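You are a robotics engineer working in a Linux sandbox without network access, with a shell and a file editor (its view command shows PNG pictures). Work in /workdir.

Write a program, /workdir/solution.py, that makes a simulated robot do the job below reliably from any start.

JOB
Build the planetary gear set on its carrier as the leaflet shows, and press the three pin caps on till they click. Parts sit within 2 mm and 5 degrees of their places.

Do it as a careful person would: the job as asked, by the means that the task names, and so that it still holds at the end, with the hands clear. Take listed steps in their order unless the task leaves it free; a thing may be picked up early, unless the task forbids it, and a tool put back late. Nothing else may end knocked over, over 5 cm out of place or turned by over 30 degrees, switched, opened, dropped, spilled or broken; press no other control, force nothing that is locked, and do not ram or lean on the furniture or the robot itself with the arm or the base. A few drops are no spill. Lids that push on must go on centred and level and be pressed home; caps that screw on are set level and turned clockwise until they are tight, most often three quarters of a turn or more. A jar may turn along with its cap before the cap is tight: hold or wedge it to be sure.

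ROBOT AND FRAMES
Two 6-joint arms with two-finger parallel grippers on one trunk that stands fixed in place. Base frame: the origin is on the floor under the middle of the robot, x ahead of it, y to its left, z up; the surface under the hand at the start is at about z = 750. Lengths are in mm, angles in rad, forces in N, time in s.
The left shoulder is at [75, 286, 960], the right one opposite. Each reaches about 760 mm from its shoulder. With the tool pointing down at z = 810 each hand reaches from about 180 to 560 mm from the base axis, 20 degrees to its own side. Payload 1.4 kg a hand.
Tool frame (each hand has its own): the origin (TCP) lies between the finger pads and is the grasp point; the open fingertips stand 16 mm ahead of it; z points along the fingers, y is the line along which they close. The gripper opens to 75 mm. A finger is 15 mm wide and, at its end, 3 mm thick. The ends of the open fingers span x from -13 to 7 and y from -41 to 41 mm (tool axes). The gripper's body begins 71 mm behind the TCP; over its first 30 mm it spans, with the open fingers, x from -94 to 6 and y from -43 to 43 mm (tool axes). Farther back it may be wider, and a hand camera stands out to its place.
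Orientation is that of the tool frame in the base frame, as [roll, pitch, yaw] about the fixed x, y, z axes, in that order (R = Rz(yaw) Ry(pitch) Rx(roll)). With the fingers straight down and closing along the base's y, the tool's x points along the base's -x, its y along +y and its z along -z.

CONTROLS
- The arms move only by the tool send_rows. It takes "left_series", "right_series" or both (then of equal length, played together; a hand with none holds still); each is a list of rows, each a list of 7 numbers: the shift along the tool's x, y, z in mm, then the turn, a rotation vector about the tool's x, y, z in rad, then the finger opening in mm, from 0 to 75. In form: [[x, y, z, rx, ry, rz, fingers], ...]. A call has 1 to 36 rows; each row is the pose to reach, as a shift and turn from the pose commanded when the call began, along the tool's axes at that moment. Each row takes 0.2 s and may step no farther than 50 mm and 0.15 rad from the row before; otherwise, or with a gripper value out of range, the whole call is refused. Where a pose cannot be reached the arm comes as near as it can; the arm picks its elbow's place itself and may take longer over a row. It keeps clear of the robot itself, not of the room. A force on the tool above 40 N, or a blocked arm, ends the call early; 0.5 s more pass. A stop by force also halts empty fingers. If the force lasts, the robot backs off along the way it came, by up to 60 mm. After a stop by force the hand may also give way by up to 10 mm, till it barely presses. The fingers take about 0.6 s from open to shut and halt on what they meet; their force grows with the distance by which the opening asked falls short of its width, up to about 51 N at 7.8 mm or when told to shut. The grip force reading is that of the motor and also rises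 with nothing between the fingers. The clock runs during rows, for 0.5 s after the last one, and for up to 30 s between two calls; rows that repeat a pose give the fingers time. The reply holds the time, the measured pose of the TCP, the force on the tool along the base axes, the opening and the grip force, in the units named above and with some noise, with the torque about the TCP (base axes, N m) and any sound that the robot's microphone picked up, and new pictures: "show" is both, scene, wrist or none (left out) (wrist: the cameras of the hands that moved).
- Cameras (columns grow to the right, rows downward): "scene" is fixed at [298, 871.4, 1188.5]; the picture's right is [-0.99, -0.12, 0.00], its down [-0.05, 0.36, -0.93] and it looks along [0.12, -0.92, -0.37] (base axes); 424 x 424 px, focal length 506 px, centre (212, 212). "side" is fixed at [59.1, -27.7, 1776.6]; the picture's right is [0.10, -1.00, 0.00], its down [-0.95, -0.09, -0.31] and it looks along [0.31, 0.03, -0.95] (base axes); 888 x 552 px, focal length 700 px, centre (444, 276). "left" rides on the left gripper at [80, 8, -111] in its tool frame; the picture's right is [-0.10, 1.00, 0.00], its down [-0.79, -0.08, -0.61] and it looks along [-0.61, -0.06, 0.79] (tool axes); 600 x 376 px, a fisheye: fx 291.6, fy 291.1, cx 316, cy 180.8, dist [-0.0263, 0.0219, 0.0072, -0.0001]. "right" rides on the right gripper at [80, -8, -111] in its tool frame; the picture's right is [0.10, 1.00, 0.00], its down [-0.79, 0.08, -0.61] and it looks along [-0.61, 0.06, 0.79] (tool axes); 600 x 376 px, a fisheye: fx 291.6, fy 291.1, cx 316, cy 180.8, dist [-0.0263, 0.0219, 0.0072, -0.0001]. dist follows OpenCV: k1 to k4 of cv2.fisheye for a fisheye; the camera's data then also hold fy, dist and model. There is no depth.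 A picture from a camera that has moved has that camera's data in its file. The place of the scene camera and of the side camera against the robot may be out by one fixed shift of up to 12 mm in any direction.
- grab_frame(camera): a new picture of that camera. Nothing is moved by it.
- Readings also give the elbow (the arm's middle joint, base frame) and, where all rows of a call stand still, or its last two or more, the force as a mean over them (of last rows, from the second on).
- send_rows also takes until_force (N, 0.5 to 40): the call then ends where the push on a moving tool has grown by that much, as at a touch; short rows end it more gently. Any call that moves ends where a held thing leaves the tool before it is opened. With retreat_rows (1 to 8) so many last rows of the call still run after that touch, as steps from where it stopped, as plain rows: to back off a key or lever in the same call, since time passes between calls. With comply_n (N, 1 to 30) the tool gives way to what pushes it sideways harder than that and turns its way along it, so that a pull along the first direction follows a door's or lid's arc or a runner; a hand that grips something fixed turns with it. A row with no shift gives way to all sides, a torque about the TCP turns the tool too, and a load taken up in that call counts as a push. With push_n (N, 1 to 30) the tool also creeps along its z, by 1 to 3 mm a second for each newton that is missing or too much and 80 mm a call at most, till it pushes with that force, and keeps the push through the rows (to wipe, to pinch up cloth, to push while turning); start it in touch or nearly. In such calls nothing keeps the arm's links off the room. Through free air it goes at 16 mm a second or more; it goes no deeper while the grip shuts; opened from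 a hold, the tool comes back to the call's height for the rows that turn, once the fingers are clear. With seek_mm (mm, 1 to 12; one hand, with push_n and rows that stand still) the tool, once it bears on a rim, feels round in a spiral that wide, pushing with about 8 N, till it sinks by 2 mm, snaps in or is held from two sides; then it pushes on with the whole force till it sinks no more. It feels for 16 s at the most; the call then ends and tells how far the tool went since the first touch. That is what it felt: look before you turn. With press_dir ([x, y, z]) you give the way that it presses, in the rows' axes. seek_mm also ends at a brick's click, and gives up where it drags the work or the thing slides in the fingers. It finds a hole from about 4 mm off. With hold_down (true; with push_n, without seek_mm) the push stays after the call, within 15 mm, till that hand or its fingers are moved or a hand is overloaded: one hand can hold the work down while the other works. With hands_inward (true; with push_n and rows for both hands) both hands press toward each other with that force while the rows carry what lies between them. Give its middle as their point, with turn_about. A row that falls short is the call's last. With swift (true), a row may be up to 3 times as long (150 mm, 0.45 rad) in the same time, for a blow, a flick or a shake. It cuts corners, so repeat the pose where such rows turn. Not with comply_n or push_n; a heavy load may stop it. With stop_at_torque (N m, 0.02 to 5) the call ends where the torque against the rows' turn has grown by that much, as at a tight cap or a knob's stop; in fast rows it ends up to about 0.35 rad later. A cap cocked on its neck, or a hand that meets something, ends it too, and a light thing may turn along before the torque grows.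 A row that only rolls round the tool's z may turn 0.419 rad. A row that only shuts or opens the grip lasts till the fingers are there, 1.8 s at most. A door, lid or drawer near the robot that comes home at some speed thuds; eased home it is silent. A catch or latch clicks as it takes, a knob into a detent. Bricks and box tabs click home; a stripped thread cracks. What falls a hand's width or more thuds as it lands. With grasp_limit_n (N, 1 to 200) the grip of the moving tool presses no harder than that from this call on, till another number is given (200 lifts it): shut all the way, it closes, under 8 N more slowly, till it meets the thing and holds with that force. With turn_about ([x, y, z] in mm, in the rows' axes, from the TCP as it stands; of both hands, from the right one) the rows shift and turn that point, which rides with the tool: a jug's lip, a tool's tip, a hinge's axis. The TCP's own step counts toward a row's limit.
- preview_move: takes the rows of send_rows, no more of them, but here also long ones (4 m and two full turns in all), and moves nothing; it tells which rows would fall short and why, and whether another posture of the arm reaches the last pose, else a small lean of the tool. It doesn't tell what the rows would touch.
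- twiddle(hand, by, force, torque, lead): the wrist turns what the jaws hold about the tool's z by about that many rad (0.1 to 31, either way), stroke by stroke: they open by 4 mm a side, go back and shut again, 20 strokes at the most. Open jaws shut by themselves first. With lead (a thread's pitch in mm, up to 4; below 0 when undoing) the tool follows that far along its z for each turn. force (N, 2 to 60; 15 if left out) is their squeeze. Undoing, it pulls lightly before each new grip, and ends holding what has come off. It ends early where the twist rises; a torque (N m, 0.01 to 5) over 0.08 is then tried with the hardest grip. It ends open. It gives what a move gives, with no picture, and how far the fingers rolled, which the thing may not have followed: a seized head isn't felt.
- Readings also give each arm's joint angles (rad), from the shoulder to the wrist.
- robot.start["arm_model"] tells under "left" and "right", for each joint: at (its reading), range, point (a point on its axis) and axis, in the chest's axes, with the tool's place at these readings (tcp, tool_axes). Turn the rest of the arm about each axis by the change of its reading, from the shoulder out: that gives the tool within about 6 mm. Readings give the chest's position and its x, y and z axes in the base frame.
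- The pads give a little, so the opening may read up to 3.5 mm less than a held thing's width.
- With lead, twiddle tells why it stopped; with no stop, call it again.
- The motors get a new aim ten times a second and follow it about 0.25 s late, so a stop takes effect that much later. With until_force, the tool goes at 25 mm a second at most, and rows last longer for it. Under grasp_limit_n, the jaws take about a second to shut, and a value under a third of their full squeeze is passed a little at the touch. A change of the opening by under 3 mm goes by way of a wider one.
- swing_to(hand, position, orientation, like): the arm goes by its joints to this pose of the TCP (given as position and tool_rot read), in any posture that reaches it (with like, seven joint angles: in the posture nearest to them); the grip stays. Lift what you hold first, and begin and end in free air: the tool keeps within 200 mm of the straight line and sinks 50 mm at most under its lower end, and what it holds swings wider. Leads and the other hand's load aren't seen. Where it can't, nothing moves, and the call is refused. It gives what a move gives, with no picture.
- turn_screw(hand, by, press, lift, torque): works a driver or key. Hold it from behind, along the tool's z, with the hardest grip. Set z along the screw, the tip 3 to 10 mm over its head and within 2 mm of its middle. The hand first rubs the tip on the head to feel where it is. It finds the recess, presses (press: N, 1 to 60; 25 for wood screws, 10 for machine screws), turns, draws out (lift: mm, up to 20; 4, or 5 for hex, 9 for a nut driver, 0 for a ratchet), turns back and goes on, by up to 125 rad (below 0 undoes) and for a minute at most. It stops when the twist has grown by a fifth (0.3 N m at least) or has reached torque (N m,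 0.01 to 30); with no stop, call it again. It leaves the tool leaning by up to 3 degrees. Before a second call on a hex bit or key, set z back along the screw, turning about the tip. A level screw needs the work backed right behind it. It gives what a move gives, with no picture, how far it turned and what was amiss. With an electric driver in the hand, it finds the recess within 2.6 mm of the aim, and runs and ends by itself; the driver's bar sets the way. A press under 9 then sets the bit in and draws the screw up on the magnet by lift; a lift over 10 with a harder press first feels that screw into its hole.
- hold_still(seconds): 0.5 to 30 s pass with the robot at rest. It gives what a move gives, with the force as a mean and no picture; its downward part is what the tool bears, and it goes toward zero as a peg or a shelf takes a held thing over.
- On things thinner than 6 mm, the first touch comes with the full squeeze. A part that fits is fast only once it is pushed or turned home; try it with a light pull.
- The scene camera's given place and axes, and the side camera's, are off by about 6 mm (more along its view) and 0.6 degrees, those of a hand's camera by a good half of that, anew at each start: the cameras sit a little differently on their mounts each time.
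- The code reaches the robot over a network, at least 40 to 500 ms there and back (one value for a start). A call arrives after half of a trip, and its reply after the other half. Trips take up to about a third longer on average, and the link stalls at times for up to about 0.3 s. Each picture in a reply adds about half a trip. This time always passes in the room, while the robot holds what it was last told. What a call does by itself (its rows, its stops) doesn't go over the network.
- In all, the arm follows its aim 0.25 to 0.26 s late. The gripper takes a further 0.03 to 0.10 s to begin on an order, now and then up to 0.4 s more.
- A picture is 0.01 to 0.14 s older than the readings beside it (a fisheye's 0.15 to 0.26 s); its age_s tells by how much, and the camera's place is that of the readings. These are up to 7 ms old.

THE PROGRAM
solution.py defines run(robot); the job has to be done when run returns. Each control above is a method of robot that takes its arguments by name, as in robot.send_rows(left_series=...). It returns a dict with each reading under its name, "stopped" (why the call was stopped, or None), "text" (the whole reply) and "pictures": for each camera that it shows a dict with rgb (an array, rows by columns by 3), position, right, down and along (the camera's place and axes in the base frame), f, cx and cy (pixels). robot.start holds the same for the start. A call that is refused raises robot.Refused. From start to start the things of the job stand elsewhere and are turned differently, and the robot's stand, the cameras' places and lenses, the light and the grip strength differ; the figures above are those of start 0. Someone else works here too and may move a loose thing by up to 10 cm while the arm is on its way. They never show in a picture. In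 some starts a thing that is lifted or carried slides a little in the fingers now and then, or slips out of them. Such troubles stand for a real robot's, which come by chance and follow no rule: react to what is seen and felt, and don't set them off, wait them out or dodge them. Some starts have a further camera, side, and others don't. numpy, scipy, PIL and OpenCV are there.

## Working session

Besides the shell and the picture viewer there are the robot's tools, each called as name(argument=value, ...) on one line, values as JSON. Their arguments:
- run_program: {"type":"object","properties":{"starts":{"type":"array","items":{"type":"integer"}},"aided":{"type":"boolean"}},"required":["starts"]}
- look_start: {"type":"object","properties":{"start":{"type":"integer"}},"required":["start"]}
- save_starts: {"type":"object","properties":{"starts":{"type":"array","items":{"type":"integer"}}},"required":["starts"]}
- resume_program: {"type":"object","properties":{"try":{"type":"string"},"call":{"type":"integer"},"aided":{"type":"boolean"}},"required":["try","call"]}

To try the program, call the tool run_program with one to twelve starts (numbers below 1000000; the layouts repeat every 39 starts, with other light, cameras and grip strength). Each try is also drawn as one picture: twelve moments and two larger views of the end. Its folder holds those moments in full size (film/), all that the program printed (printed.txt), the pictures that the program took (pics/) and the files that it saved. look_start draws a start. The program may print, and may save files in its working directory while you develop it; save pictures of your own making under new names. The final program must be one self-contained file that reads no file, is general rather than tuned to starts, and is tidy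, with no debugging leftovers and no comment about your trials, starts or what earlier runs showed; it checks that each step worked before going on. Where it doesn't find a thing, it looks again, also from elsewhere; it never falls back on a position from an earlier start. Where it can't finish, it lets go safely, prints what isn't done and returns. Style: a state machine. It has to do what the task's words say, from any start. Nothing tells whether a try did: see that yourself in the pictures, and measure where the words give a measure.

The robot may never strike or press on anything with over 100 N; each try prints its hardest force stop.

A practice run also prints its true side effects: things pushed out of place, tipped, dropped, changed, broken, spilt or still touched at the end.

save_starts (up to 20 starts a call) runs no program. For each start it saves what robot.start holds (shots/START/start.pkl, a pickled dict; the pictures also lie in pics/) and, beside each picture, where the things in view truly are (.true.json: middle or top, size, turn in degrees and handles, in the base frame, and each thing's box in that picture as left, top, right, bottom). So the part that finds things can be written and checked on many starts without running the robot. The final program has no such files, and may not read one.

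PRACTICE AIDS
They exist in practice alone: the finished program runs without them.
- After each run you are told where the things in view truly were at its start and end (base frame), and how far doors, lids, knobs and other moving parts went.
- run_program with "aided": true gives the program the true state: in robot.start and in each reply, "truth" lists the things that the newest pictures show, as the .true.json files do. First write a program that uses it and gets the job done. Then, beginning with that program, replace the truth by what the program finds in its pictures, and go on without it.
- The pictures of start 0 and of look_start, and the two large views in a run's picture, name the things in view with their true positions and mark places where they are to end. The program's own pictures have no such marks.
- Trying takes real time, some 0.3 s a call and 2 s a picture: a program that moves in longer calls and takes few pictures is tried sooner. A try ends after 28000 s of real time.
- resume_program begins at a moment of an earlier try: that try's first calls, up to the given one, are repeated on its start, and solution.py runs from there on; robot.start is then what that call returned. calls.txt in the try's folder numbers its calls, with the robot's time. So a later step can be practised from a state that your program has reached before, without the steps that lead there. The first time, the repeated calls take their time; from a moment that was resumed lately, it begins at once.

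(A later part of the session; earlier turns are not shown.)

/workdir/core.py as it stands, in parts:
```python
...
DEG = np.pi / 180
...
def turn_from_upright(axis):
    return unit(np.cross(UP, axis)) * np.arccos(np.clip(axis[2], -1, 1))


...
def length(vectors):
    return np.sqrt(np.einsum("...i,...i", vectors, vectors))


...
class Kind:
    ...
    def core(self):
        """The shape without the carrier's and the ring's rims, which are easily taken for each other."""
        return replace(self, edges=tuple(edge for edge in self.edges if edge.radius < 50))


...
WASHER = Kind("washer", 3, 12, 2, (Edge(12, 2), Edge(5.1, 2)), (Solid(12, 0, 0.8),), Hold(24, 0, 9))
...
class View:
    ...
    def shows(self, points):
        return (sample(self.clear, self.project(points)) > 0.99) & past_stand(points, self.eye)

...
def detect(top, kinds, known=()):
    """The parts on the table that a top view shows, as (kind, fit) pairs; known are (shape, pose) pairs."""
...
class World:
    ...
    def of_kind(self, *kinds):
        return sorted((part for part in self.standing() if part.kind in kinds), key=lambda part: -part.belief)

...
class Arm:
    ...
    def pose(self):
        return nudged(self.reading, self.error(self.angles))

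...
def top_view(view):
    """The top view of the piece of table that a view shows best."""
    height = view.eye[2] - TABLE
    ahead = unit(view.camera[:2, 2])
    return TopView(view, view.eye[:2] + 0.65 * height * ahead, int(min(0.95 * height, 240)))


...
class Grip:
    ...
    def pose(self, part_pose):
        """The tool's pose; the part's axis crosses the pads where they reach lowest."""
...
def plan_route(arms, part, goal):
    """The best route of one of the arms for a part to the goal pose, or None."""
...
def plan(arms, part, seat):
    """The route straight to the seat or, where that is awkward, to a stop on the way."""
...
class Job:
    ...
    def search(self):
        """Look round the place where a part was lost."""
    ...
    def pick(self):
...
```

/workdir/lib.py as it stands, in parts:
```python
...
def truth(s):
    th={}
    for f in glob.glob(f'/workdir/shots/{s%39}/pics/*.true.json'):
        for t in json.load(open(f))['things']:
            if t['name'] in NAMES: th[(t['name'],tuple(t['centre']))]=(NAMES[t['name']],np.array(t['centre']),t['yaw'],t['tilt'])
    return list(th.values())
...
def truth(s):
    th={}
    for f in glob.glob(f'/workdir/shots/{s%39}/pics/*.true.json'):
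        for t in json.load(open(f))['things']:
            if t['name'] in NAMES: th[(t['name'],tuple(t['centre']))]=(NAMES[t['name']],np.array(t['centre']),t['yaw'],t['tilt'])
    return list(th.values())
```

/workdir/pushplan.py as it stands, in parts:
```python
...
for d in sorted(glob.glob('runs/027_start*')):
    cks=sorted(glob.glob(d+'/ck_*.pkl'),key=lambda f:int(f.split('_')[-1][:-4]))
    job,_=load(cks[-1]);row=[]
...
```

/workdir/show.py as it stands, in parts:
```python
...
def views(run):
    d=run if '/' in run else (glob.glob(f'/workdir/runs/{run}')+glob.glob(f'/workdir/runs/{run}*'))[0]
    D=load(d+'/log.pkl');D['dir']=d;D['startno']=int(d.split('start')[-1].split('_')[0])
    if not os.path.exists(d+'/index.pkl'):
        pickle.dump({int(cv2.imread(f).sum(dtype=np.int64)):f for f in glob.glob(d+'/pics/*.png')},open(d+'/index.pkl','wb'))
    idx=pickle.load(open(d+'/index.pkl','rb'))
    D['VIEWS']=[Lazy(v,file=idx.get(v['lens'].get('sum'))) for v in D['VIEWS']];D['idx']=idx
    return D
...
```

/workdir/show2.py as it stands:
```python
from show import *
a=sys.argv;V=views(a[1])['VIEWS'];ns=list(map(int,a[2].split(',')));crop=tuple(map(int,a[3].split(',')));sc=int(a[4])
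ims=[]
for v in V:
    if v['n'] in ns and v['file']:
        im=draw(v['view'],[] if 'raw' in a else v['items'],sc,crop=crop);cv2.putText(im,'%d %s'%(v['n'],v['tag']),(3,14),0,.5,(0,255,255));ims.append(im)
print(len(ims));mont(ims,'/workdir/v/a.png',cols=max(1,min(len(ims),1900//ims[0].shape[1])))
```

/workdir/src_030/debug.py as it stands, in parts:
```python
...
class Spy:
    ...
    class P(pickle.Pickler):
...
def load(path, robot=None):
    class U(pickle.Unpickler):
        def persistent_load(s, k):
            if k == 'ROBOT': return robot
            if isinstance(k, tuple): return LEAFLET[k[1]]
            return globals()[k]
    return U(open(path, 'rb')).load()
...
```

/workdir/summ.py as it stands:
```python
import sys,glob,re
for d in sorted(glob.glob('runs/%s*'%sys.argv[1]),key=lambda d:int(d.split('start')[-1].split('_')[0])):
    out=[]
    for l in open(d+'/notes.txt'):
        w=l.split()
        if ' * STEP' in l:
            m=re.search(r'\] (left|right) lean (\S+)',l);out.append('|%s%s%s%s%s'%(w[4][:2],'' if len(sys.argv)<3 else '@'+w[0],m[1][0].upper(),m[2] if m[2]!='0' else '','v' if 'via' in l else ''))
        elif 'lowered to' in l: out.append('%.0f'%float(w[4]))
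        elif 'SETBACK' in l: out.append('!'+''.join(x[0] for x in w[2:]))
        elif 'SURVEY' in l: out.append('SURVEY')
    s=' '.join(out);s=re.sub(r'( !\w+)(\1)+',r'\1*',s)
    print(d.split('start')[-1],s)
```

```bash
cd /workdir; cat > w3.py <<'E'
from show import *
import core
for d in sys.argv[1:]:
    try: D=views(d)
    except Exception as e: print(d,e);continue
    V=D['VIEWS'];s=D['startno']
    T=[t for t in truth(s) if t[0] is WASHER and t[3]>3][0]
    res=[]
    last=min([v['n'] for v in V if v['tag'].startswith('gauge washer')][2:3]+[9999])
    for v in V:
        if v['tag']!='observe' or v['n']>last: continue
        w=v['view'];P=T[1]
        if w.shows(P[None])[0] and length(w.eye-P)<330:
            old=[it for it in v['items'] if it[0].name=='washer' and length(it[1][:2,3]-P[:2])<30]
            new=[f for k,f in detect(top_view(w),[WASHER]) if length(f.pose[:2,3]-P[:2])<30]
            res.append('%s>%s'%('%.0f'%(length(turn_from_upright(old[0][1][:3,2]))/DEG) if old else '-','%.0f'%(length(turn_from_upright(new[0].pose[:3,2]))/DEG) if new else '-'))
    print(d,T[3],' '.join(res))
E
OMP_NUM_THREADS=1 timeout 500 python3 w3.py $(ls -d runs/02[1-7]_start* | awk -F start '{ l=$2%39; if (l==37||l==21||l==12||l==26) print $0}') $(ls -d runs/0[12][0-9]_start* | awk -F start '{ l=$2%39; if (l==21) print $0}')
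```

```text
runs/021_start207 28 14>14 27>28 29>30 15>15 27>27 ->26 30>31 29>29
runs/021_start221 10 5>5 6>6 5>5 7>7 5>5 ->- 6>6
runs/021_start232 52 50>51 ->- 50>51 51>51 ->- ->- ->- ->47 52>52 53>54
runs/025_start285 28 12>12 29>30 20>20 16>16 26>26 24>25 29>30 28>28
runs/025_start299 10 7>7 7>7 8>8 7>7 7>7 8>8 7>7
runs/027_start324 28 30>30 29>30 8>8 30>30 29>30
runs/027_start338 10 7>7 7>7 8>8 8>8 6>6 4>4
runs/016_start60 52 ->53 ->- ->49 ->49
runs/017_start99 52 ->50 ->49 ->50 32>50 ->- ->45 47>53 48>55 48>53 48>50 ->51 ->53 ->52 ->51 49>53 ->51 ->52 ->50 49>53 ->50 ->52 ->50 48>53 ->52 49>53 ->51 ->51 49>54 ->51 49>53 ->52 ->50 50>54 ->50 ->52 ->50 49>53 ->51 ->53 ->50 51>53 ->52 49>53 ->51 ->51 ->53 ->51 ->- ->- 28>- ->52 ->50 ->50 ->50 27>50 75>- ->- ->- ->52 ->53 ->51 49>53 ->51 ->52 ->50 ->53 ->50 ->50 ->- ->35 ->50 ->- ->50 ->- ->-
runs/018_start138 52 48>50 48>50 48>50 50>52 50>51 50>51 48>- 50>51
runs/020_start177 52 ->- 48>49 ->51 ->48 54>54 55>55 ->46 50>51 54>54
```

```bash
cd /workdir; awk '/STEP 9/{f=1} /STEP 10/{f=0} f' runs/031_start342/notes.txt | cut -c1-170 | grep -v "descend\| map " | head -120
```

```text
465 * STEP 9 planet [ 358.89 -283.85  750.  ] right lean 30 pick 0 put 80 cost 4.2 
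467 pregrasp planet [ 1.72 -1.03  0.3 ] 0.56 1.00
472 gripped 32.3 [-1.31 -0.76  0.63] held [ 7.69  0.   24.22]
473 gauge [-1.81 -0.52  0.92] [ 0.38 -0.32 -0.21] 0.53 1.00
475 STATE place
475 low 0.49 [815, 815, 815, 815, 818, 818, 818, 817, 816, 816, 816, 819, 827, 838, 850, 858, 869, 874, 874, 874, 875] high 904
477 held -0.6:0.66 -0.6:0.59 -5.9:0.19 -10.4:0.16 [-0.4   0.03] [-0.6  -0.37 -0.01]
477 carrier [-0.53  1.32  0.1 ] [ 0.28  0.01 -0.53] 0.52 0.34
480 held -0.6:0.59 -0.6:0.56 -5.3:0.12 -10.4:0.25 [-0.38  0.03] [-0.81 -0.34 -0.01]
480 carrier [0.09 0.57 0.4 ] [ 0.23 -0.14 -0.3 ] 0.64 0.23
486 felt [ 7.6   0.64 -0.63] [-3.19  6.09 -2.7 ] [-0.52 -1.98 -1.71] [ 1.3   1.58 -1.68]
488 *   blocked at 18.8 [-2.24 -2.06]
489 rock [-2.49 -1.27 21.68] [-0.56  0.19 -0.3 ] lead [ -6.26  -6.79 -15.95] [-2.6 -1.6  0.1]
489 *   blocked at 18.7 [-2.6  -1.06]
490 rock [-1.99 -2.37 21.28] [-0.36  0.46 -0.51] lead [ -6.87  -5.74 -15.7 ] [-4.9 -3.3  1.4]
490 *   lowered to 18.3 [-0.83 -0.55 18.44] [-4.9 -3.3  1.4]
493 held -0.6:0.62 -0.7:0.53 -5.9:0.16 -10.5:0.16 [-0.37  0.03] [-0.74 -0.34  0.  ]
493 carrier [ 1.19 -1.78  0.19] [ 0.    0.02 -0.35] 0.55 0.31
498 held -0.3:0.59 -0.6:0.56 -5.6:0.16 -10.4:0.09 [-0.35 -0.  ] [ 0.02 -0.68 -0.02]
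498 carrier [-0.01  0.77 -0.48] [0.15 0.15 0.03] 0.65 0.23
505 felt [ 5.42 -0.38 -1.93] [-1.87  5.62 -3.35] [-1.87 -1.55 -2.91] [ 0.56  1.23 -2.73]
507 *   blocked at 19.0 [-1.52 -1.11]
508 rock [-0.38 -0.73 21.5 ] [ 0.2   0.46 -0.64] lead [ -7.81  -7.16 -15.27] [-3.6 -2.3  1.4]
508 *   blocked at 18.5 [-0.48 -0.48]
509 rock [ 2.02 -1.53 21.8 ] [ 0.32  0.36 -0.47] lead [-10.38  -6.43 -16.16] [-4.3 -2.3  2.9]
509 *   lowered to 18.8 [ 2.43 -0.05 18.86] [-4.3 -2.3  2.9]
512 held -0.4:0.38 -0.9:0.47 -5.0:0.09 -10.4:0.19 [-0.38  0.04] [-0.55 -0.32 -0.02]
512 carrier [ 0.2  -1.39  0.38] [-0.13 -0.05 -0.01] 0.56 0.32
515 held -0.3:0.44 -0.7:0.50 -4.8:0.06 -10.5:0.19 [-0.31  0.05] [-0.49 -0.27 -0.02]
515 carrier [-0.96  1.84 -0.38] [ 0.11 -0.1   0.16] 0.66 0.24
523 felt [ 6.53 -0.86  0.05] [-3.68  5.87 -2.49] [-1.17 -1.13 -1.64] [ 0.56  1.29 -1.36]
525 *   blocked at 19.2 [-1.56 -0.66]
526 rock [-0.95 -0.36 21.81] [-0.45 -0.21 -0.65] lead [ -8.42  -7.95 -15.95] [-4.7 -2.8  1.4]
526 *   blocked at 18.8 [-1.01 -0.16]
527 rock [-2.75  0.34 21.81] [-0.35  0.02 -0.32] lead [ -6.85  -8.75 -16.47] [-4.  -3.1  2.1]
527 *   lowered to 18.8 [-2.25  1.82 18.86] [-4.  -3.1  2.1]
530 held -0.6:0.47 -0.7:0.38 -5.4:0.09 -10.5:0.16 [-0.32  0.06] [-0.69 -0.34 -0.03]
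530 carrier [-0.18  0.27  0.43] [-0.15  0.09 -0.07] 0.53 0.34
534 held -0.7:0.72 -0.7:0.59 -5.3:0.12 -10.5:0.25 [-0.35  0.03] [-0.9  -0.38 -0.04]
534 carrier [ 0.92 -1.32 -0.99] [ 0.04 -0.16 -0.34] 0.55 0.26
540 felt [ 5.75  0.08 -0.01] [-4.81  5.56 -2.29] [-1.38 -0.59 -2.2 ] [-0.14  1.68 -1.5 ]
542 *   blocked at 19.3 [-1.27 -0.99]
543 rock [-0.73 -0.83 22.17] [-0.37  0.   -0.29] lead [ -7.94  -7.21 -15.88] [-3.9 -3.2  1.7]
543 *   blocked at 19.2 [-0.83 -0.63]
544 rock [-0.83 -1.53 22.17] [-0.21 -0.1  -0.07] lead [ -7.94  -6.55 -15.98] [-3.4 -1.2  0.5]
544 *   lowered to 19.2 [-1.08  0.37 19.22] [-3.4 -1.2  0.5]
547 held -0.7:0.69 -0.7:0.62 -5.5:0.09 -10.6:0.22 [-0.42  0.01] [-0.71 -0.46 -0.  ]
547 carrier [ 0.03 -0.52  0.65] [-0.08  0.05  0.09] 0.52 0.29
552 held -0.7:0.66 -0.9:0.59 -5.5:0.19 -10.6:0.19 [-0.44  0.05] [-0.73 -0.36  0.01]
552 carrier [-0.81  1.35  0.1 ] [0.27 0.17 0.1 ] 0.71 0.22
559 felt [ 6.61 -0.63  0.35] [-3.91  5.53 -2.61] [-1.18 -0.58 -2.81] [ 0.51  1.44 -1.69]
561 *   blocked at 18.7 [-1.1  -0.93]
562 rock [-1.17 -1.55 21.72] [-0.57  0.15 -0.52] lead [ -7.94  -6.69 -16.19] [-4.1 -2.4  1.1]
562 *   blocked at 18.7 [-1.29 -1.33]
563 rock [ 0.23 -1.45 21.92] [-0.22  0.48 -0.44] lead [ -9.43  -6.76 -16.42] [-2.7 -1.1  0.6]
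563 *   lowered to 18.9 [ 0.59  0.21 19.09] [-2.7 -1.1  0.6]
566 held -0.8:0.66 -0.8:0.53 -5.4:0.09 -10.8:0.22 [-0.4   0.05] [-0.8  -0.16  0.01]
566 carrier [0.08 0.05 0.42] [-0.31  0.01 -0.1 ] 0.55 0.32
569 held -0.6:0.56 -0.9:0.50 -5.5:0.12 -10.6:0.12 [-0.31  0.01] [-0.34 -0.47 -0.01]
569 carrier [ 0.81 -1.02 -0.78] [ 0.18 -0.09  0.02] 0.64 0.25
576 felt [ 5.74  0.48 -0.46] [-4.23  7.06 -2.05] [-1.85 -0.28 -2.72] [-0.11  2.42 -1.74]
578 *   blocked at 18.6 [-1.88 -0.47]
579 rock [-0.56 -1.38 22.21] [ 0.    0.27 -0.37] lead [ -8.31  -6.8  -16.7 ] [-1.2 -0.5  2. ]
579 *   blocked at 19.2 [-0.67 -1.15]
580 rock [ 0.44 -1.48 22.61] [-0.04  0.37 -0.43] lead [ -9.38  -6.7  -16.55] [1.1 1.8 1.9]
580 *   lowered to 19.6 [ 0.19  1.17 19.71] [1.1 1.8 1.9]
582 SETBACK the planet does not go in
582 STATE recover
583 STATE set_aside
583 low 0.47 [875, 874, 874, 873, 864, 856, 846, 836, 828, 817, 814, 816, 817, 817, 816, 816, 814, 814, 813, 813, 813] high 909
585 held -0.0:0.62 -0.7:0.41 -5.0:0.09 -10.6:0.12 [ 0.05 -0.07] [ 0.5  -0.54  0.01]
591 STATE choose
591 STATE inspect
594 inspected planet [ 316.43 -281.54  750.  ] 4.0 [0. 0. 0.] 1
594 STATE pick
594 * STEP 9 planet [ 316.43 -281.54  750.  ] left lean 40 pick 290 put 270 cost 7.5 
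596 pregrasp planet [ 3.34 -0.84  0.31] 0.56 1.00
602 gripped 32.3 [ 1.33  0.83 -1.69] held [10.12  0.   20.72]
603 gauge [-5.63 -0.92  4.29] [ 0.05  0.86 -0.07] 0.47 1.00
606 gauge [-5.48 -0.89  4.01] [-0.13  0.94  0.18] 0.69 1.00
606 STATE place
607 low 0.23 [820, 820, 820, 820, 820, 821, 822, 822, 821, 821, 821, 821, 821, 832, 844, 853, 864, 871, 871, 871, 870] high 885
609 held -0.1:0.66 -4.4:0.19 -4.6:0.16 -9.1:0.03 [-0.07  0.01] [ 0.53  0.12 -0.  ]
609 carrier [ 1.56 -0.44  0.17] [-0.46  0.37 -1.1 ] 0.49 0.34
617 held -0.1:0.72 -4.4:0.16 -4.5:0.12 -9.2:0.00 [0.07 0.  ] [0.7  0.07 0.02]
617 carrier [-0.99 -0.2  -1.2 ] [ 0.08  0.18 -0.51] 0.50 0.34
622 felt [11.36 -4.47  7.93] [ 9.92 -2.33  8.36] [ -3.15 -10.98   6.59] [ 6.04 -5.93  7.63]
625 *   blocked at 18.4 [-5.54 -1.06]
626 rock [-2.5  -2.32 21.3 ] [-1.02  0.64 -0.43] lead [ -4.44   9.48 -14.3 ] [ 4.  -2.3  1.8]
626 *   blocked at 18.3 [-2.54 -2.53]
627 rock [-2.2  -0.72 21.2 ] [-1.02  0.85 -0.62] lead [ -4.96   7.96 -14.51] [-1.4 -0.1  4.5]
627 *   lowered to 18.2 [ 3.8  -6.87 18.19] [-1.4 -0.1  4.5]
630 held -0.1:0.75 -4.3:0.12 -4.4:0.16 -8.5:0.03 [-0.04  0.01] [ 0.68 -0.01 -0.04]
630 carrier [ 0.51 -0.    1.34] [-0.16 -0.17  0.07] 0.53 0.34
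638 held -0.1:0.72 -4.3:0.19 -4.4:0.19 -9.0:0.00 [ 0.03 -0.  ] [0.64 0.06 0.  ]
638 carrier [-0.71 -0.32 -1.09] [ 0.12  0.1  -0.37] 0.47 0.34
646 felt [ 7.58 -4.29  7.29] [ 7.01 -3.96  7.22] [ 4.86 -7.82  7.76] [ 6.48 -5.36  7.42]
647 *   blocked at 29.5 [-0.44 -0.2 ]
648 rock [ 2.85  0.06 32.56] [-1.52 -0.44 -0.23] lead [-10.88   7.26 -15.23] [-2.8  1.2  6.4]
648 *   blocked at 29.6 [ 2.76 -0.36]
649 rock [ 3.05 -1.54 32.36] [-1.77 -0.13 -0.25] lead [-11.27   8.87 -15.11] [0.2 0.7 5.8]
649 *   lowered to 29.4 [ 9.45 -7.31 29.25] [0.2 0.7 5.8]
652 held -0.1:0.72 -4.3:0.16 -4.4:0.22 -6.9:0.06 [-0.02  0.01] [ 0.64  0.12 -0.02]
652 carrier [ 0.32 -0.8   1.12] [-0.15 -0.17  0.11] 0.51 0.34
653 held -0.1:0.72 -4.3:0.16 -4.4:0.22 -7.3:0.09 [-0.02  0.01] [ 0.61  0.06 -0.02]
653 carrier [-0.   -0.13 -0.02] [-0.02 -0.02  0.02] 0.52 0.34
661 felt [ 0.04 -4.05 -1.99] [-2.27 -2.93 -4.  ] [-5.03 -6.16 -3.36] [-2.42 -4.38 -3.12]
664 *   blocked at 16.6 [-1.87 -0.29]
665 rock [ 1.68  0.79 20.01] [-0.63  0.22 -0.01] lead [ -7.92   6.18 -14.33] [ 2.9 -1.9  4. ]
665 *   blocked at 17.0 [1.62 0.55]
666 rock [ 0.88  0.09 19.81] [-0.74  0.32  0.03] lead [ -7.13   6.85 -13.81] [ 1.8 -0.8  4.6]
666 *   lowered to 16.8 [-1.59 -4.54 16.79] [ 1.8 -0.8  4.6]
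669 held -0.1:0.72 -4.4:0.12 -4.4:0.19 -9.0:0.00 [ 0.18 -0.04] [ 0.69 -0.03 -0.05]
669 carrier [ 0.12  2.29 -0.44] [ 0.19 -0.14 -0.18] 0.41 0.35
676 held -0.1:0.81 -4.3:0.16 -4.4:0.16 -9.8:0.00 [ 0.15 -0.01] [0.79 0.11 0.02]
676 carrier [-0.34 -1.32 -0.63] [-0.03  0.24 -0.11] 0.43 0.34
682 felt [10.69 -2.22 21.27] [10.11 -0.72 21.91] [ 8.56 -4.82 21.68] [ 9.79 -2.59 21.62]
682 *   blocked at 44.3 [-2.3  -1.98]
683 rock [-1.1   4.69 47.01] [1.25 0.2  0.33] lead [ -7.09   2.67 -15.31] [ 3.9 -2.2  3. ]
683 *   blocked at 44.0 [-1.27  4.21]
```

```bash
cd /workdir; for b in 024 025 027; do python3 summ.py $b; done; cat runs/0{21,24,25,27,31}_start*/notes.txt | grep SETBACK | sed 's/^[0-9]* //; s/[0-9]\+/N/g' | cut -c1-90 | sort | uniq -c | sort -rn
```

```text
242 |waL30 !tfdncotw |waL30 !sir8(hthtltttcpintmo |waR10v |waL20 0 |waL20 -1 |waL20 -0 |beL20 -2 |beL20 -1 |beR40 -2 |suL10 -0 |plL20 19 20 0 |plL10 !tfdncotp |plL30 19 -1 |plL10 0 |riL -1 |spL10 0 |caL20 0 |caL30 0 |caR30 1
250 |waR10v |waL10 0 |waR20 1 |waL10 -1 |beRv |beL10 -0 |beL -1 |beL10 0 |suL 0 |plL10 -1 |plL !tpinlt |plR-10 -2 |plL10 -0 |riL -0 |spL 2 |caR30 0 |caL20 -1 |caL10 1
253 |waR10 0 |waR !twhso |waR-20 -2 |waR -1 |beL -1 |beR -1 |beR10 -1 |suL10 -1 |plR10 10 9 9 9 9 9 !tpdngi |plR10 -1 |plR 18 -1 |plR -1 |riL -1 |spL 1 |caR10 1 |caL20 0 |caR10 1
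254 |waL -0 |waRv |waL -1 |waL20 -1 |beL20 -0 |beR20v |beL -1 |beL -2 |suL20 -0 |plL 0 |plR10v |plL 0 |plRv |plL -1 |riL -1 |spL 1 |caL10 2 |caL20 -1 |caR30 1
256 |waL10 !tfdncotw |waL10 -0 |waRv |waL 0 |waL20 -0 |beL10 -1 |beRv |beL -1 |beR20v |beL -0 |suL -1 |plL 0 |plL -1 |plRv !sir7(hthtltttcpintmo |plL20 -3 |riL -2 |spL -0 |caL10 -0 |caL10 1 |caL10 0
257 |waR20 1 |waL10 0 |waR10 1 |beR20 33 0 |beR10 -0 |beR10 -1 |suL10 -0 |plR20 20 19 -0 |plR10 !tphso |plR10 -1 |plR10 -1 |riL10 0 |spL10 1 |caR20 1 |caR10 1 |caR10 !tfdncotc |caR20 -0
258 |waL -0 |waL -1 |waL20 -2 |beL -1 |beL20 -1 |beL30 -2 |suL 0 |plL20 -1 |plL -2 |plL -2 |riL -1 |spL 1 |caL 2 |caRv |caL10 0 |caL10 !tcinlt |caL10 0
261 |waL30 !tfdncotw |waL30 -1 |waR10v |waL10 1 |waR20 1 |beR40 33 -0 |beR20 0 |beR30 -2 |suL20 0 |plR40 1 |plR20v |plL10 -0 |plR20 -0 |riL10 2 |spL20 0 |caR40 8 3 |caR50v |caL20 0 |caR50v |caR20 1
262 |waL30 !tfdncotw |waL20 0 |waRv |waL10 0 |waL20 -0 |beR20v |beL20 1 |beRv |beL10 1 |beL30 -1 |suL10 1 |plL20 -0 |plRv |plL10 -0 |plR40 19 20 19 19 19 19 !tpdngi |plL30 20 4 |riL10 0 !trcbm |spL 1 |caR40 -0 |caRv |caL10 0 |caR30 0
266 |waL30 0 |waL30 !tfdncotw |waRv |waL10 -1 |waL20 -1 |beR30v |beL30 -1 |beL40v |beL10 -1 |beL40 -1 |suL20 0 |plL30 -0 |plR30v |plL10 -1 |plL30 -2 |riL -0 |spL20 -0 |caL30 -0 |caL20 -0 |caR10v |caL30 -1
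268 |waL10 !twinlt |waL10 -2 |waR10v |waL -2 |waL10 0 |beR30v |beL10 -1 |beR30v !tbinlt !sir2(htfottpila4N(rafatstcpintmo !sir1(htfottpila4N(rafatstcpintmo |beR30 -0 |beL20 -1 |suL10 -0 |plL10 18 -1 |plL20 -1 |plRv |plL10 !sir8(hthtltttcpintmo |plL -2 |riL 2 |spL10 0 |caL10 2 |caRv |caL10 1 |caR30 8 9 10 2
269 |waR30 1 |waR20 0 |waR20 0 |beR30 0 |beR20 -1 |beR40 1 |suL20 1 |plR30 18 -2 |plRv |plL20 1 |plR20 1 |riL20 3 |spL20 1 |caR30 8 2 |caL20 0 |caR40 -0
277 |waRv |waL -0 |waL20 -1 |waL -0 |beL -1 |beL -0 |beR20 -1 |suL -1 |plRv |plL -1 |plR30v |plL -1 |plR20 0 |riL10 -0 |spL 0 |caL10 1 |caRv |caL10 -0 |caR20 8 8 8 1
285 |waR30 0 |waRv |waL10 !twinlt |waL10 -1 |waR -0 |beL20 -1 |beR20 -0 |beR20 -0 |suL20 -1 |plR30 -1 |plL10 -1 |plR20 0 |riL10 0 |spL20 -1 |caR30 -0 |caR20v |caL10 1 |caR50v |caR20 1
290 |waR20 0 |waR -1 |waR10 0 |beR20 -1 |beR10 -1 |beR -2 |suL10 -1 |plL10 18 18 19 -2 |plL30 -1 |plR10 -1 |riL 1 |spL -1 |caL10 -0 |caR10 -0 |caR10 0
299 |waL 0 |waRv |waL 0 |waL -1 |beR20v |beL -1 |beL20 -0 |beL -0 |suL 0 |plL10 19 19 19 -0 |plL20 -1 |plL20 -2 |riL -2 |spL -0 |caL 1 |caL10 8 1 |caR52v |caL 1
300 |waL30 -0 |waL20 -1 |waR30 0 |beR40 33 0 |beR30 0 |beR30 -2 |suL20 0 |plR40 20 1 |plR30 -2 |plR20 -2 |riL20 3 |spL20 -2 |caR40 8 9 8 2 |caR50v |caL20 0 |caR52v |caR30 8 2
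301 |waL20 -0 |waR10v |waL10 0 |waR30 -0 |beRv |beL20 0 |beR30 -3 |beL30 -2 |suL20 1 |plL20 -0 |plRv |plL10 -1 |plR40 18 -1 |riL10 -0 |spL 1 |caRv |caL20 1 |caRv |caL10 0 |caR40 0
309 |waR30 1 |waL10 0 |waR20 0 |beL20 -2 |beL10 -0 |beR20 -0 |suL20 -0 |plR30 -0 |plR20 -0 |plL40 -2 |riL10 0 |spL20 -0 |caL30 -0 |caL10 -0 |caR20 0
311 |waRv |waL20 1 |waR20 -1 |waR20 -0 |beL20 -1 |beR20 -0 |beR20 -2 |suL20 !sir9(hthtltttcpintmo SURVEY SURVEY SURVEY SURVEY
311 |waRv |waL20 -0 |waR20 -1 |waR20 1 |beL20 -1 |beR20 1 |beR20 -2 |suL20 1 |plL30 19 18 -1 |plL30 -1 |plR20 -0 |riL10 0 |spL20 0 |caL30 0 |caRv |caL10 -0 |caL30 -0
312 |waRv |waL -1 |waR10 -0 |waR10 1 |beL20 -1 |beL20 !tbinlt |beR10 -1 |beL-10 -3 |suL -0 |plL -1 |plR -0 |plR10 -2 |riL 0 |spL !tfmsotwrts |spL 0 |caL10 1 |caR10 1 |caR10 0
313 |waL -0 |waL10 -0 |waL10 -1 |beL10 -0 |beL -1 |beR10v !tbinlt |beRv |beL -2 |suL30 -0 |plL20 -1 |plL30 1 |plL 18 -1 |riL10 -1 |spL 0 |caL10 1 |caL10 -1 |caL -1
315 |waL10 0 |waL -1 |waRv |waL10 !sir1(hthtltttcpintmo |waL 0 |beL10 -0 |beL 0 |beRv !tbhso SURVEY SURVEY SURVEY SURVEY
317 |waL -1 |waR 0 |waR10 0 |beR10v |beL -2 |beL -2 |beR10 -1 |suL -1 |plR30 -1 |plR10 -2 |plR10 -1 |riL -1 |spL -0 |caR-20v !tadngt |caL-30 -0 |caL10 0 |caR10 7 0
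318 |waR20 2 |waR10 -0 |waR 0 |beL10 -1 |beL -1 |beR10 -1 |suL10 -1 |plR20 -1 |plR10 !sir3(hthtltttcpintmo |plLv |plR -1 |plR10 -0 |riL -1 |spL10 1 |caL20 !sir7(hthtltttcpintmo |caR20v |caL10 0 |caR10 -1 |caR10 1
319 |waL -1 |waRv |waL -2 |waL -0 |beL10 -2 |beL -1 |beL10 0 |suL -0 |plL10 0 |plL30 -0 |plL -1 |riL -1 |spL 0 |caL 0 |caL10 1 |caL10 0
320 |waL30 !sir1(hthtltttcpintmo |waL30 !sir2(hthtltttcpintmo |waR10v |waL -0 |waL20 -0 |waL20 -0 |beL20 -2 |beL20 -1 |beR40 -1 |suL10 0 |plL20 -0 |plL10 0 |plL30 -3 |riL -2 |spL -0 |caL20 1 |caR30v |caL10 1 |caL30 -1
322 |waL20 -1 |waRv |waL -1 |waR10v !sir9(hthtltttcpintmo |waR10v !sir1(hthtltttcpintmo |waL10 -1 |beL20 -1 |beL20 -2 |beL -1 |suL20 -1 |plL20 19 -1 |plL -2 |plL10 -2 |riL 20 0 |spL -0 |caL 1 |caRv |caL10 0 |caL20 -0
324 |waRv |waR30 0 |waR20 0 |waR -1 |beR30 -0 |beR20 -1 |beR20 -1 |suL20 -1 |plR30 0 |plL10 !tpinlt |plR20 -0 |plR -1 |riL10 0 |spL20 -0 |caR30 0 |caR20 0 |caR50v |caR20 0
338 |waL -0 |waRv |waL 0 |waL -0 |beR20v |beL -1 |beL20 -1 |beL -1 |suL -0 |plL10 -1 |plL20 -1 |plL20 -2 |riL !sir9(hthtltttcpintmo |riL -2 |spL -0 |caL 0 |caL10 2 |caR52v |caL 1
339 |waL30 0 |waL20 -1 |waR30 1 |beR40 0 |beR30 -0 |beR30 -2 |suL30 0 |plR40 0 |plR30 0 |plR30 0 |riL10 2 |spL20 -0 |caR40 1 |caR50v |caL20 !tfdncotc |caL20 8 8 8 1 |caR52v |caR30 2
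     10 SETBACK stopped in row N (left hand): the held thing left the tool; the commanded pose is 
      9 SETBACK the cap does not go in
      8 SETBACK the fingers did not close on the washer
      7 SETBACK the washer is no longer there
      6 SETBACK stopped in row N (right hand): the held thing left the tool; the commanded pose is
      5 SETBACK the bearing is no longer there
      5 SETBACK stopped in row N (right hand): the force on the tool passed its limit at N N (the 
      4 SETBACK the planet does not go in
      3 SETBACK the fingers did not close on the cap
      3 SETBACK the arm did not get there
      2 SETBACK the washer has slipped out
      2 SETBACK the planet is no longer there
      2 SETBACK the fingers met something on their way round the planet
      2 SETBACK the cap is no longer there
      1 SETBACK the sun is no longer there
      1 SETBACK the spider is no longer there
      1 SETBACK the ring cannot be measured
      1 SETBACK the planet has slipped out
      1 SETBACK the gears do not show clearly
      1 SETBACK the fingers met something on their way round the spider
      1 SETBACK the fingers did not close on the planet
      1 SETBACK the fingers did not close on the bearing
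      1 SETBACK the bearing has slipped out
      1 SETBACK the bearing has not stayed on its seat
      1 SETBACK stopped in row N (right hand): the arm was blocked; the commanded pose is now the 
```

```bash
cd /workdir; awk '/STEP 9/{f=1} /STEP 10/{f=0} f' runs/031_start342/notes.txt | cut -c1-170 | grep -v "descend\| map " | tail -42; python3 show2.py runs/031_start342 480,498,515,617,638,676 230,60,400,240 3
```

```text
707 held -0.1:0.91 -4.2:0.16 -4.3:0.22 -6.7:0.06 [ 0.17 -0.02] [ 1.11 -0.09 -0.02]
707 carrier [0.18 1.31 1.07] [-0.01  0.07  0.26] 0.53 0.35
714 held -0.1:0.75 -4.2:0.19 -4.3:0.19 -9.0:0.03 [ 0.11 -0.01] [1.   0.03 0.04]
714 carrier [ 0.03 -0.33 -0.69] [ 0.   -0.1  -0.14] 0.46 0.34
722 felt [ 8.01 -3.49  6.99] [ 7.17 -2.98  6.87] [ 5.25 -7.16  7.66] [ 6.81 -4.54  7.18]
723 *   blocked at 29.2 [-0.62 -0.54]
724 rock [ 2.37 -2.99 32.61] [-1.14 -0.51 -0.54] lead [ -9.51  10.1  -15.18] [ 2.  -0.3  8.1]
724 *   blocked at 29.6 [ 2.26 -3.37]
725 rock [ 2.57 -3.59 32.61] [-1.78 -0.68 -0.57] lead [ -9.74  10.72 -14.78] [ 2.3 -1.3  8.5]
725 *   lowered to 29.6 [ 9.29 -8.54 29.45] [ 2.3 -1.3  8.5]
727 SETBACK the planet does not go in
727 STATE recover
728 STATE set_aside
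728 low 0.40 [870, 870, 871, 868, 857, 847, 837, 827, 824, 824, 821, 821, 821, 821, 821, 819, 819, 819, 819, 819] high 885
730 held -0.1:0.50 -4.3:0.19 -4.5:0.19 -9.0:0.00 [ 0.   -0.02] [ 0.94 -0.07 -0.03]
736 STATE choose
736 STATE inspect
740 inspected planet [ 317.68 -264.    750.  ] 4.0 [0. 0. 0.] 1
740 STATE pick
740 * STEP 9 planet [ 317.68 -264.    750.  ] right lean 30 pick 50 put 80 cost 10.3 
742 pregrasp planet [ 0.42  0.16 -0.21] 0.62 1.00
748 gripped 32.1 [ 0.27 -0.54  0.59] held [ 9.29  0.   23.37]
749 gauge [-1.64 -0.13  0.91] [ 0.27  0.32 -0.14] 0.41 1.00
752 gauge [-1.57 -0.17  0.87] [ 0.23  0.36 -0.17] 0.47 1.00
752 STATE place
752 low 0.46 [814, 814, 814, 814, 814, 817, 817, 817, 817, 817, 815, 818, 829, 840, 848, 859, 869, 874, 874, 874, 875] high 911
754 gauge [-1.1   0.03  0.63] [-0.1   1.01 -0.01] 0.66 1.00
754 held -0.1:0.66 -3.6:0.06 -4.2:0.19 -9.3:0.25 [-0.02  0.02] [-0.57 -0.02  0.01]
754 carrier [-0.69  1.65  0.23] [ 0.44  0.18 -0.36] 0.51 0.35
757 held -0.1:0.69 -3.9:0.09 -4.4:0.12 -9.4:0.28 [-0.04  0.02] [-0.55 -0.02  0.02]
757 carrier [0.29 0.3  0.21] [ 0.25 -0.17 -0.71] 0.68 0.24
763 felt [ 6.32 -0.58  1.55] [-3.96  6.33 -2.31] [-1.82 -2.54 -1.56] [ 0.18  1.07 -0.77]
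765 *   blocked at 19.1 [-2.65 -0.99]
766 rock [-0.2  -0.4  15.27] [-0.51 -0.41 -0.45] lead [-8.46 -7.56 -9.21] [ 2.1  2.8 -0.4]
770 *   lowered to -0.4 [-0.3   0.81 -0.53] [-0.3  0.2  2.1]
773 STATE check
775 carrier [ 0.45 -0.71  0.4 ] [-0.34  0.21 -0.21] 0.46 0.46
775 seated? planet base 0.46 shown 1.00 orange 0.00
775 STATE choose
775 STATE inspect
779 inspected ring [559.87 242.52 750.  ] 4.0 [0. 0. 0.] 1
779 STATE pick
6
```

View /workdir/v/a.png

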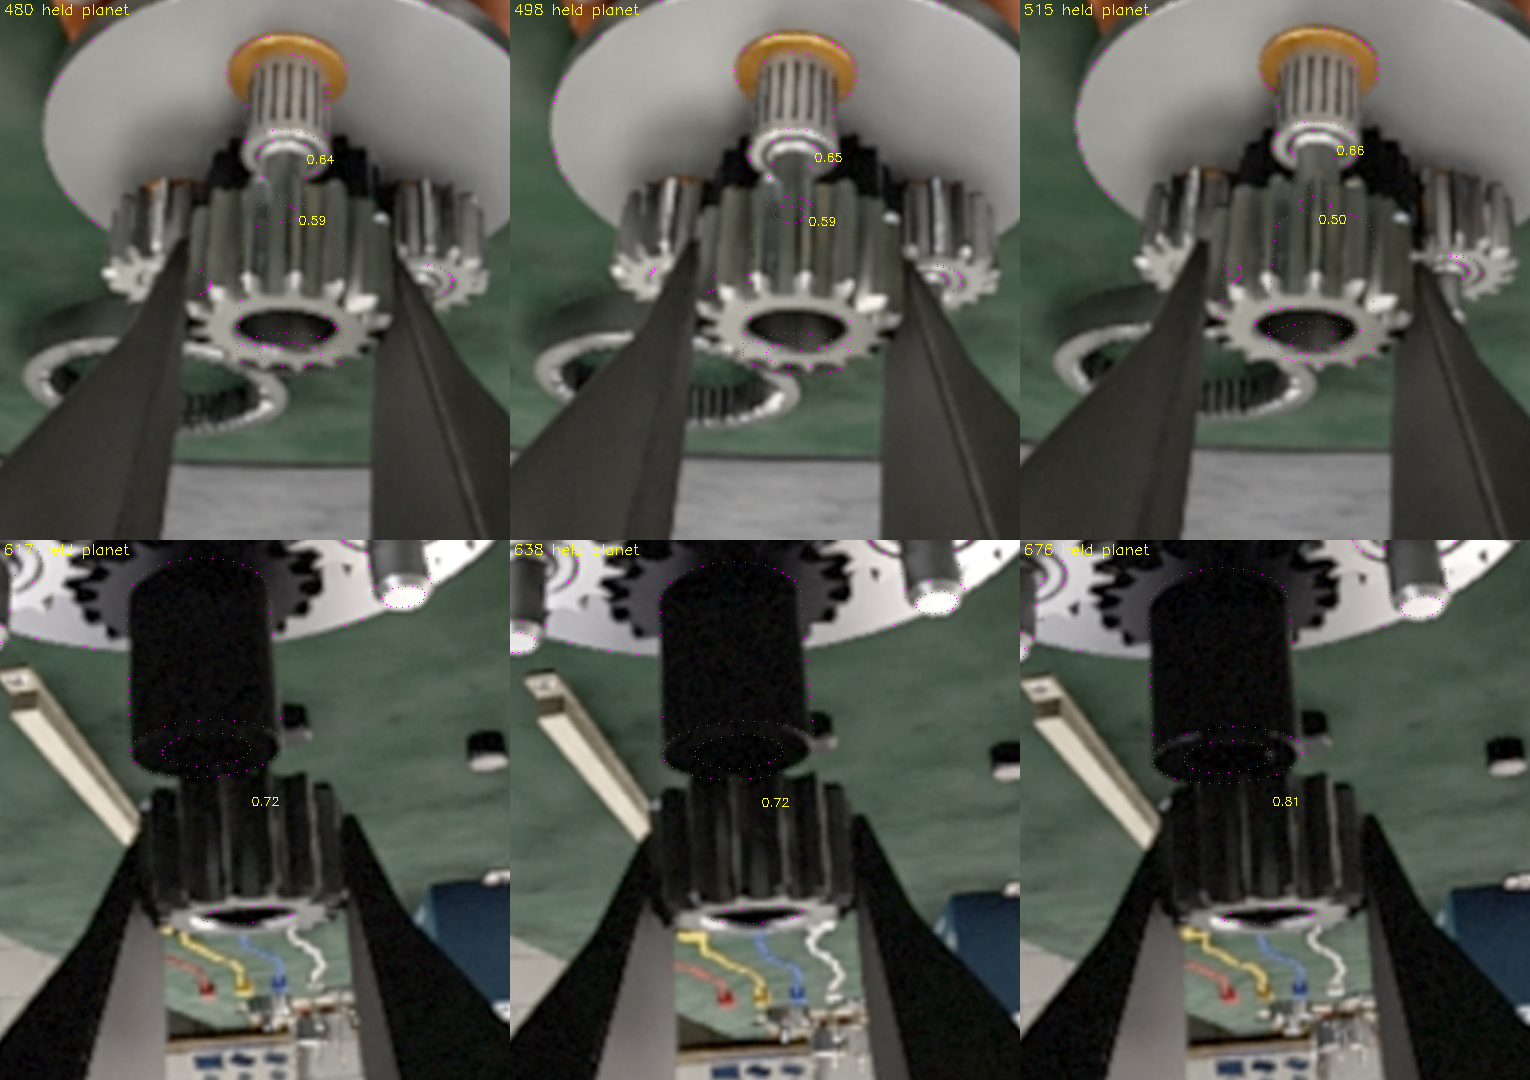

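```bash
cd /workdir; cat > st1.py <<'E'
import glob,re,collections
C=collections.defaultdict(collections.Counter)
for f in sorted(glob.glob('runs/0[23][0-9]_start*/notes.txt')):
    if f[5:8] not in('020','021','024','025','027','031','032','033','034'): continue
    cur=None
    for l in open(f):
        m=re.search(r'STEP \d+ (\w+).*lean (-?\d+)',l)
        if m: cur=(m[1],abs(int(m[2])));C[cur]['n']+=1;st='pick'
        if 'STATE' in l: st0=l.split()[-1];st=st0 if st0!='recover' else st
        if 'SETBACK' in l and cur:
            t=l.split('SETBACK')[1]
            k='gone' if 'no longer' in t else 'noclose' if 'not close' in t else 'left@'+st if 'left the tool' in t or 'slipped' in t else 'notin' if 'not go in' in t else t[:25]
            if k!='gone': C[cur][k]+=1
            cur=None
for k in sorted(C): print(k,dict(C[k]))
E
python3 st1.py
```

```text
('bearing', 0) {'n': 65, ' the arm did not get ther': 1, 'left@set_aside': 1}
('bearing', 10) {'n': 33}
('bearing', 20) {'n': 62, 'noclose': 1}
('bearing', 30) {'n': 24}
('bearing', 40) {'n': 10, ' the bearing has not stay': 1}
('cap', 0) {'n': 33, 'left@place': 1}
('cap', 10) {'n': 87, 'notin': 2, 'noclose': 1, ' the gears do not show cl': 1}
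('cap', 20) {'n': 36, ' the arm did not get ther': 1, 'left@place': 1, 'noclose': 1}
('cap', 30) {'n': 35, ' stopped in row 6 (right ': 1, 'notin': 7}
('cap', 40) {'n': 8, ' stopped in row 12 (right': 1}
('cap', 50) {'n': 8, 'noclose': 1}
('cap', 52) {'n': 4}
('planet', 0) {'n': 73, ' stopped in row 12 (right': 1, ' the fingers met somethin': 2, 'left@set_aside': 1}
('planet', 10) {'n': 47, 'left@place': 3, 'noclose': 1, 'notin': 1, 'left@pick': 1}
('planet', 20) {'n': 45}
('planet', 30) {'n': 29, 'notin': 1}
('planet', 40) {'n': 9, 'notin': 2}
('ring', 0) {'n': 36, 'left@place': 1}
('ring', 10) {'n': 16, ' the ring cannot be measu': 1}
('ring', 20) {'n': 2}
('spider', 0) {'n': 36, ' the fingers met somethin': 1}
('spider', 10) {'n': 6}
('spider', 20) {'n': 13}
('sun', 0) {'n': 22}
('sun', 10) {'n': 16}
('sun', 20) {'n': 15, 'left@place': 1}
('sun', 30) {'n': 2}
('washer', 0) {'n': 95, ' stopped in row 3 (right ': 1, 'left@pick': 1}
('washer', 10) {'n': 59, 'noclose': 1, 'left@place': 2, 'left@set_aside': 2}
('washer', 20) {'n': 56, 'noclose': 2}
('washer', 30) {'n': 24, 'noclose': 5, 'left@place': 5}
```

```bash
cd /workdir; grep -H "STEP [0-9]* washer.*lean 30" runs/0{20,21,24,25,27,31}_start*/notes.txt | sed 's/runs\///; s/\/notes.txt:/ /' ; cat > st2.py <<'E'
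from lib import *
import re,core,os
core.note=core.say=lambda *a,**k:None
for f in sorted(glob.glob('runs/02[4-7]_start*/notes.txt')+glob.glob('runs/031_start*/notes.txt')):
    for l in open(f):
        m=re.search(r'^(\d+) \* STEP \d+ washer \[(.*)\].*lean 30',l)
        if m:
            d=os.path.dirname(f);n=int(m[1]);P=np.array(list(map(float,m[2].split())))
            ck=max(int(x.split('_')[-1][:-4]) for x in glob.glob(d+'/ck_*.pkl') if int(x.split('_')[-1][:-4])<=n)
            job,_=load(f'{d}/ck_{ck}.pkl')
            part=min(job.world.of_kind(WASHER),key=lambda p:length(p.place-P[:2]))
            old=core.LEANS;core.LEANS=old[abs(old)<25*DEG]
            r=plan(job.arms,part,job.seat)
            r2=r and not r.final and plan_route(job.arms,replace(part,pose=r.goal,normals=[]),job.seat)
            core.LEANS=old
            print(d[5:],l.strip()[-50:],'->',r and (r.arm.hand,round(r.pick.lean/DEG),round(r.cost,1),r.final),r2 and (r2.arm.hand,round(r2.pick.lean/DEG),round(r2.cost,1)))
E
OMP_NUM_THREADS=1 timeout 550 python3 st2.py
```

```text
021_start207 78 * STEP 0 washer [ 508.23 -218.94  750.6 ] right lean 30 pick 10 put 40 cost 6.9 
024_start242 73 * STEP 0 washer [526.42 -50.67 750.05] left lean 30 pick 320 put 10 cost 7.0 
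024_start242 95 * STEP 0 washer [479.53 -99.62 750.24] left lean 30 pick 320 put 10 cost 7.0 
024_start261 73 * STEP 0 washer [384.41 -77.17 750.31] left lean 30 pick 310 put 10 cost 7.1 
024_start261 96 * STEP 0 washer [ 391.2  -135.04  750.44] left lean 30 pick 310 put 10 cost 7.1 
024_start262 77 * STEP 0 washer [499.3  -70.49 749.89] left lean 30 pick 320 put 0 cost 7.0 
024_start266 75 * STEP 0 washer [341.61 -16.46 750.08] left lean 30 pick 290 put 10 cost 7.1 
024_start266 110 * STEP 1 washer [531.94 -52.42 750.13] left lean 30 pick 320 put 340 cost 7.0 
024_start269 76 * STEP 0 washer [389.81 -93.31 750.48] right lean 30 pick 30 put 30 cost 6.9 
025_start285 76 * STEP 0 washer [ 505.99 -218.78  750.49] right lean 30 pick 10 put 40 cost 6.9 
025_start300 73 * STEP 0 washer [383.96 -76.39 750.53] left lean 30 pick 310 put 10 cost 7.1 
025_start300 144 * STEP 2 washer [ 453.22 -283.47  750.41] right lean 30 pick 350 put 60 cost 7.0 
025_start301 171 * STEP 2 washer [ 509.89 -235.57  750.31] right lean 30 pick 10 put 60 cost 7.0 
025_start309 75 * STEP 0 washer [ 329.21 -179.03  750.34] right lean 30 pick 50 put 40 cost 7.0 
027_start320 73 * STEP 0 washer [526.6  -49.5  750.36] left lean 30 pick 320 put 10 cost 7.0 
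027_start320 96 * STEP 0 washer [479.85 -98.14 750.32] left lean 30 pick 320 put 40 cost 7.3 
027_start324 103 * STEP 0 washer [320.8    8.75 749.6 ] right lean 30 pick 50 put 40 cost 6.9 
027_start339 75 * STEP 0 washer [384.51 -75.75 750.42] left lean 30 pick 310 put 10 cost 7.1 
027_start339 146 * STEP 2 washer [ 454.01 -282.72  750.7 ] right lean 30 pick 350 put 60 cost 7.0 
031_start344 79 * STEP 0 washer [341.72 -15.49 750.47] left lean 30 pick 290 put 10 cost 7.1 
031_start344 115 * STEP 1 washer [532.26 -51.16 750.28] left lean 30 pick 320 put 340 cost 7.0 
031_start344 211 * STEP 2 washer [389.71 -89.55 751.01] left lean 30 pick 310 put 300 cost 7.1 
031_start347 74 * STEP 0 washer [390.01 -91.9  750.49] right lean 30 pick 30 put 30 cost 6.9 
031_start347 118 * STEP 0 washer [319.87  -1.78 751.03] left lean 30 pick 300 put 0 cost 7.1 
024_start242 0.67 750.05] left lean 30 pick 320 put 10 cost 7.0 -> ('right', 20, np.float64(0.7), np.False_) ('left', 20, np.float64(4.7))
024_start242 9.62 750.24] left lean 30 pick 320 put 10 cost 7.0 -> ('right', 10, np.float64(0.2), np.False_) ('left', 20, np.float64(4.7))
024_start261 7.17 750.31] left lean 30 pick 310 put 10 cost 7.1 -> None None
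024_start261 .04  750.44] left lean 30 pick 310 put 10 cost 7.1 -> None None
024_start262 70.49 749.89] left lean 30 pick 320 put 0 cost 7.0 -> ('right', 10, np.float64(0.2), np.False_) ('left', 20, np.float64(4.7))
024_start266 6.46 750.08] left lean 30 pick 290 put 10 cost 7.1 -> None None
024_start266 .42 750.13] left lean 30 pick 320 put 340 cost 7.0 -> ('right', 20, np.float64(0.6), np.False_) ('left', 10, np.float64(3.4))
024_start269 3.31 750.48] right lean 30 pick 30 put 30 cost 6.9 -> None None
025_start285 .78  750.49] right lean 30 pick 10 put 40 cost 6.9 -> None None
025_start300 6.39 750.53] left lean 30 pick 310 put 10 cost 7.1 -> None None
025_start300 47  750.41] right lean 30 pick 350 put 60 cost 7.0 -> ('right', 20, np.float64(6.5), np.True_) False
025_start301 .57  750.31] right lean 30 pick 10 put 60 cost 7.0 -> ('right', 0, np.float64(0.0), np.False_) ('left', 20, np.float64(4.7))
025_start309 .03  750.34] right lean 30 pick 50 put 40 cost 7.0 -> ('left', 20, np.float64(6.1), np.True_) False
027_start320 9.5  750.36] left lean 30 pick 320 put 10 cost 7.0 -> ('right', 20, np.float64(0.7), np.False_) ('left', 20, np.float64(4.7))
027_start320 8.14 750.32] left lean 30 pick 320 put 40 cost 7.3 -> ('right', 10, np.float64(0.2), np.False_) ('left', 20, np.float64(5.1))
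027_start324 8.75 749.6 ] right lean 30 pick 50 put 40 cost 6.9 -> None None
027_start339 5.75 750.42] left lean 30 pick 310 put 10 cost 7.1 -> None None
027_start339 72  750.7 ] right lean 30 pick 350 put 60 cost 7.0 -> ('right', 20, np.float64(6.5), np.True_) False
031_start344 5.49 750.47] left lean 30 pick 290 put 10 cost 7.1 -> None None
031_start344 .16 750.28] left lean 30 pick 320 put 340 cost 7.0 -> ('right', 20, np.float64(0.6), np.False_) ('left', 10, np.float64(3.4))
031_start344 .55 751.01] left lean 30 pick 310 put 300 cost 7.1 -> None None
031_start347 1.9  750.49] right lean 30 pick 30 put 30 cost 6.9 -> None None
031_start347 -1.78 751.03] left lean 30 pick 300 put 0 cost 7.1 -> None None
```

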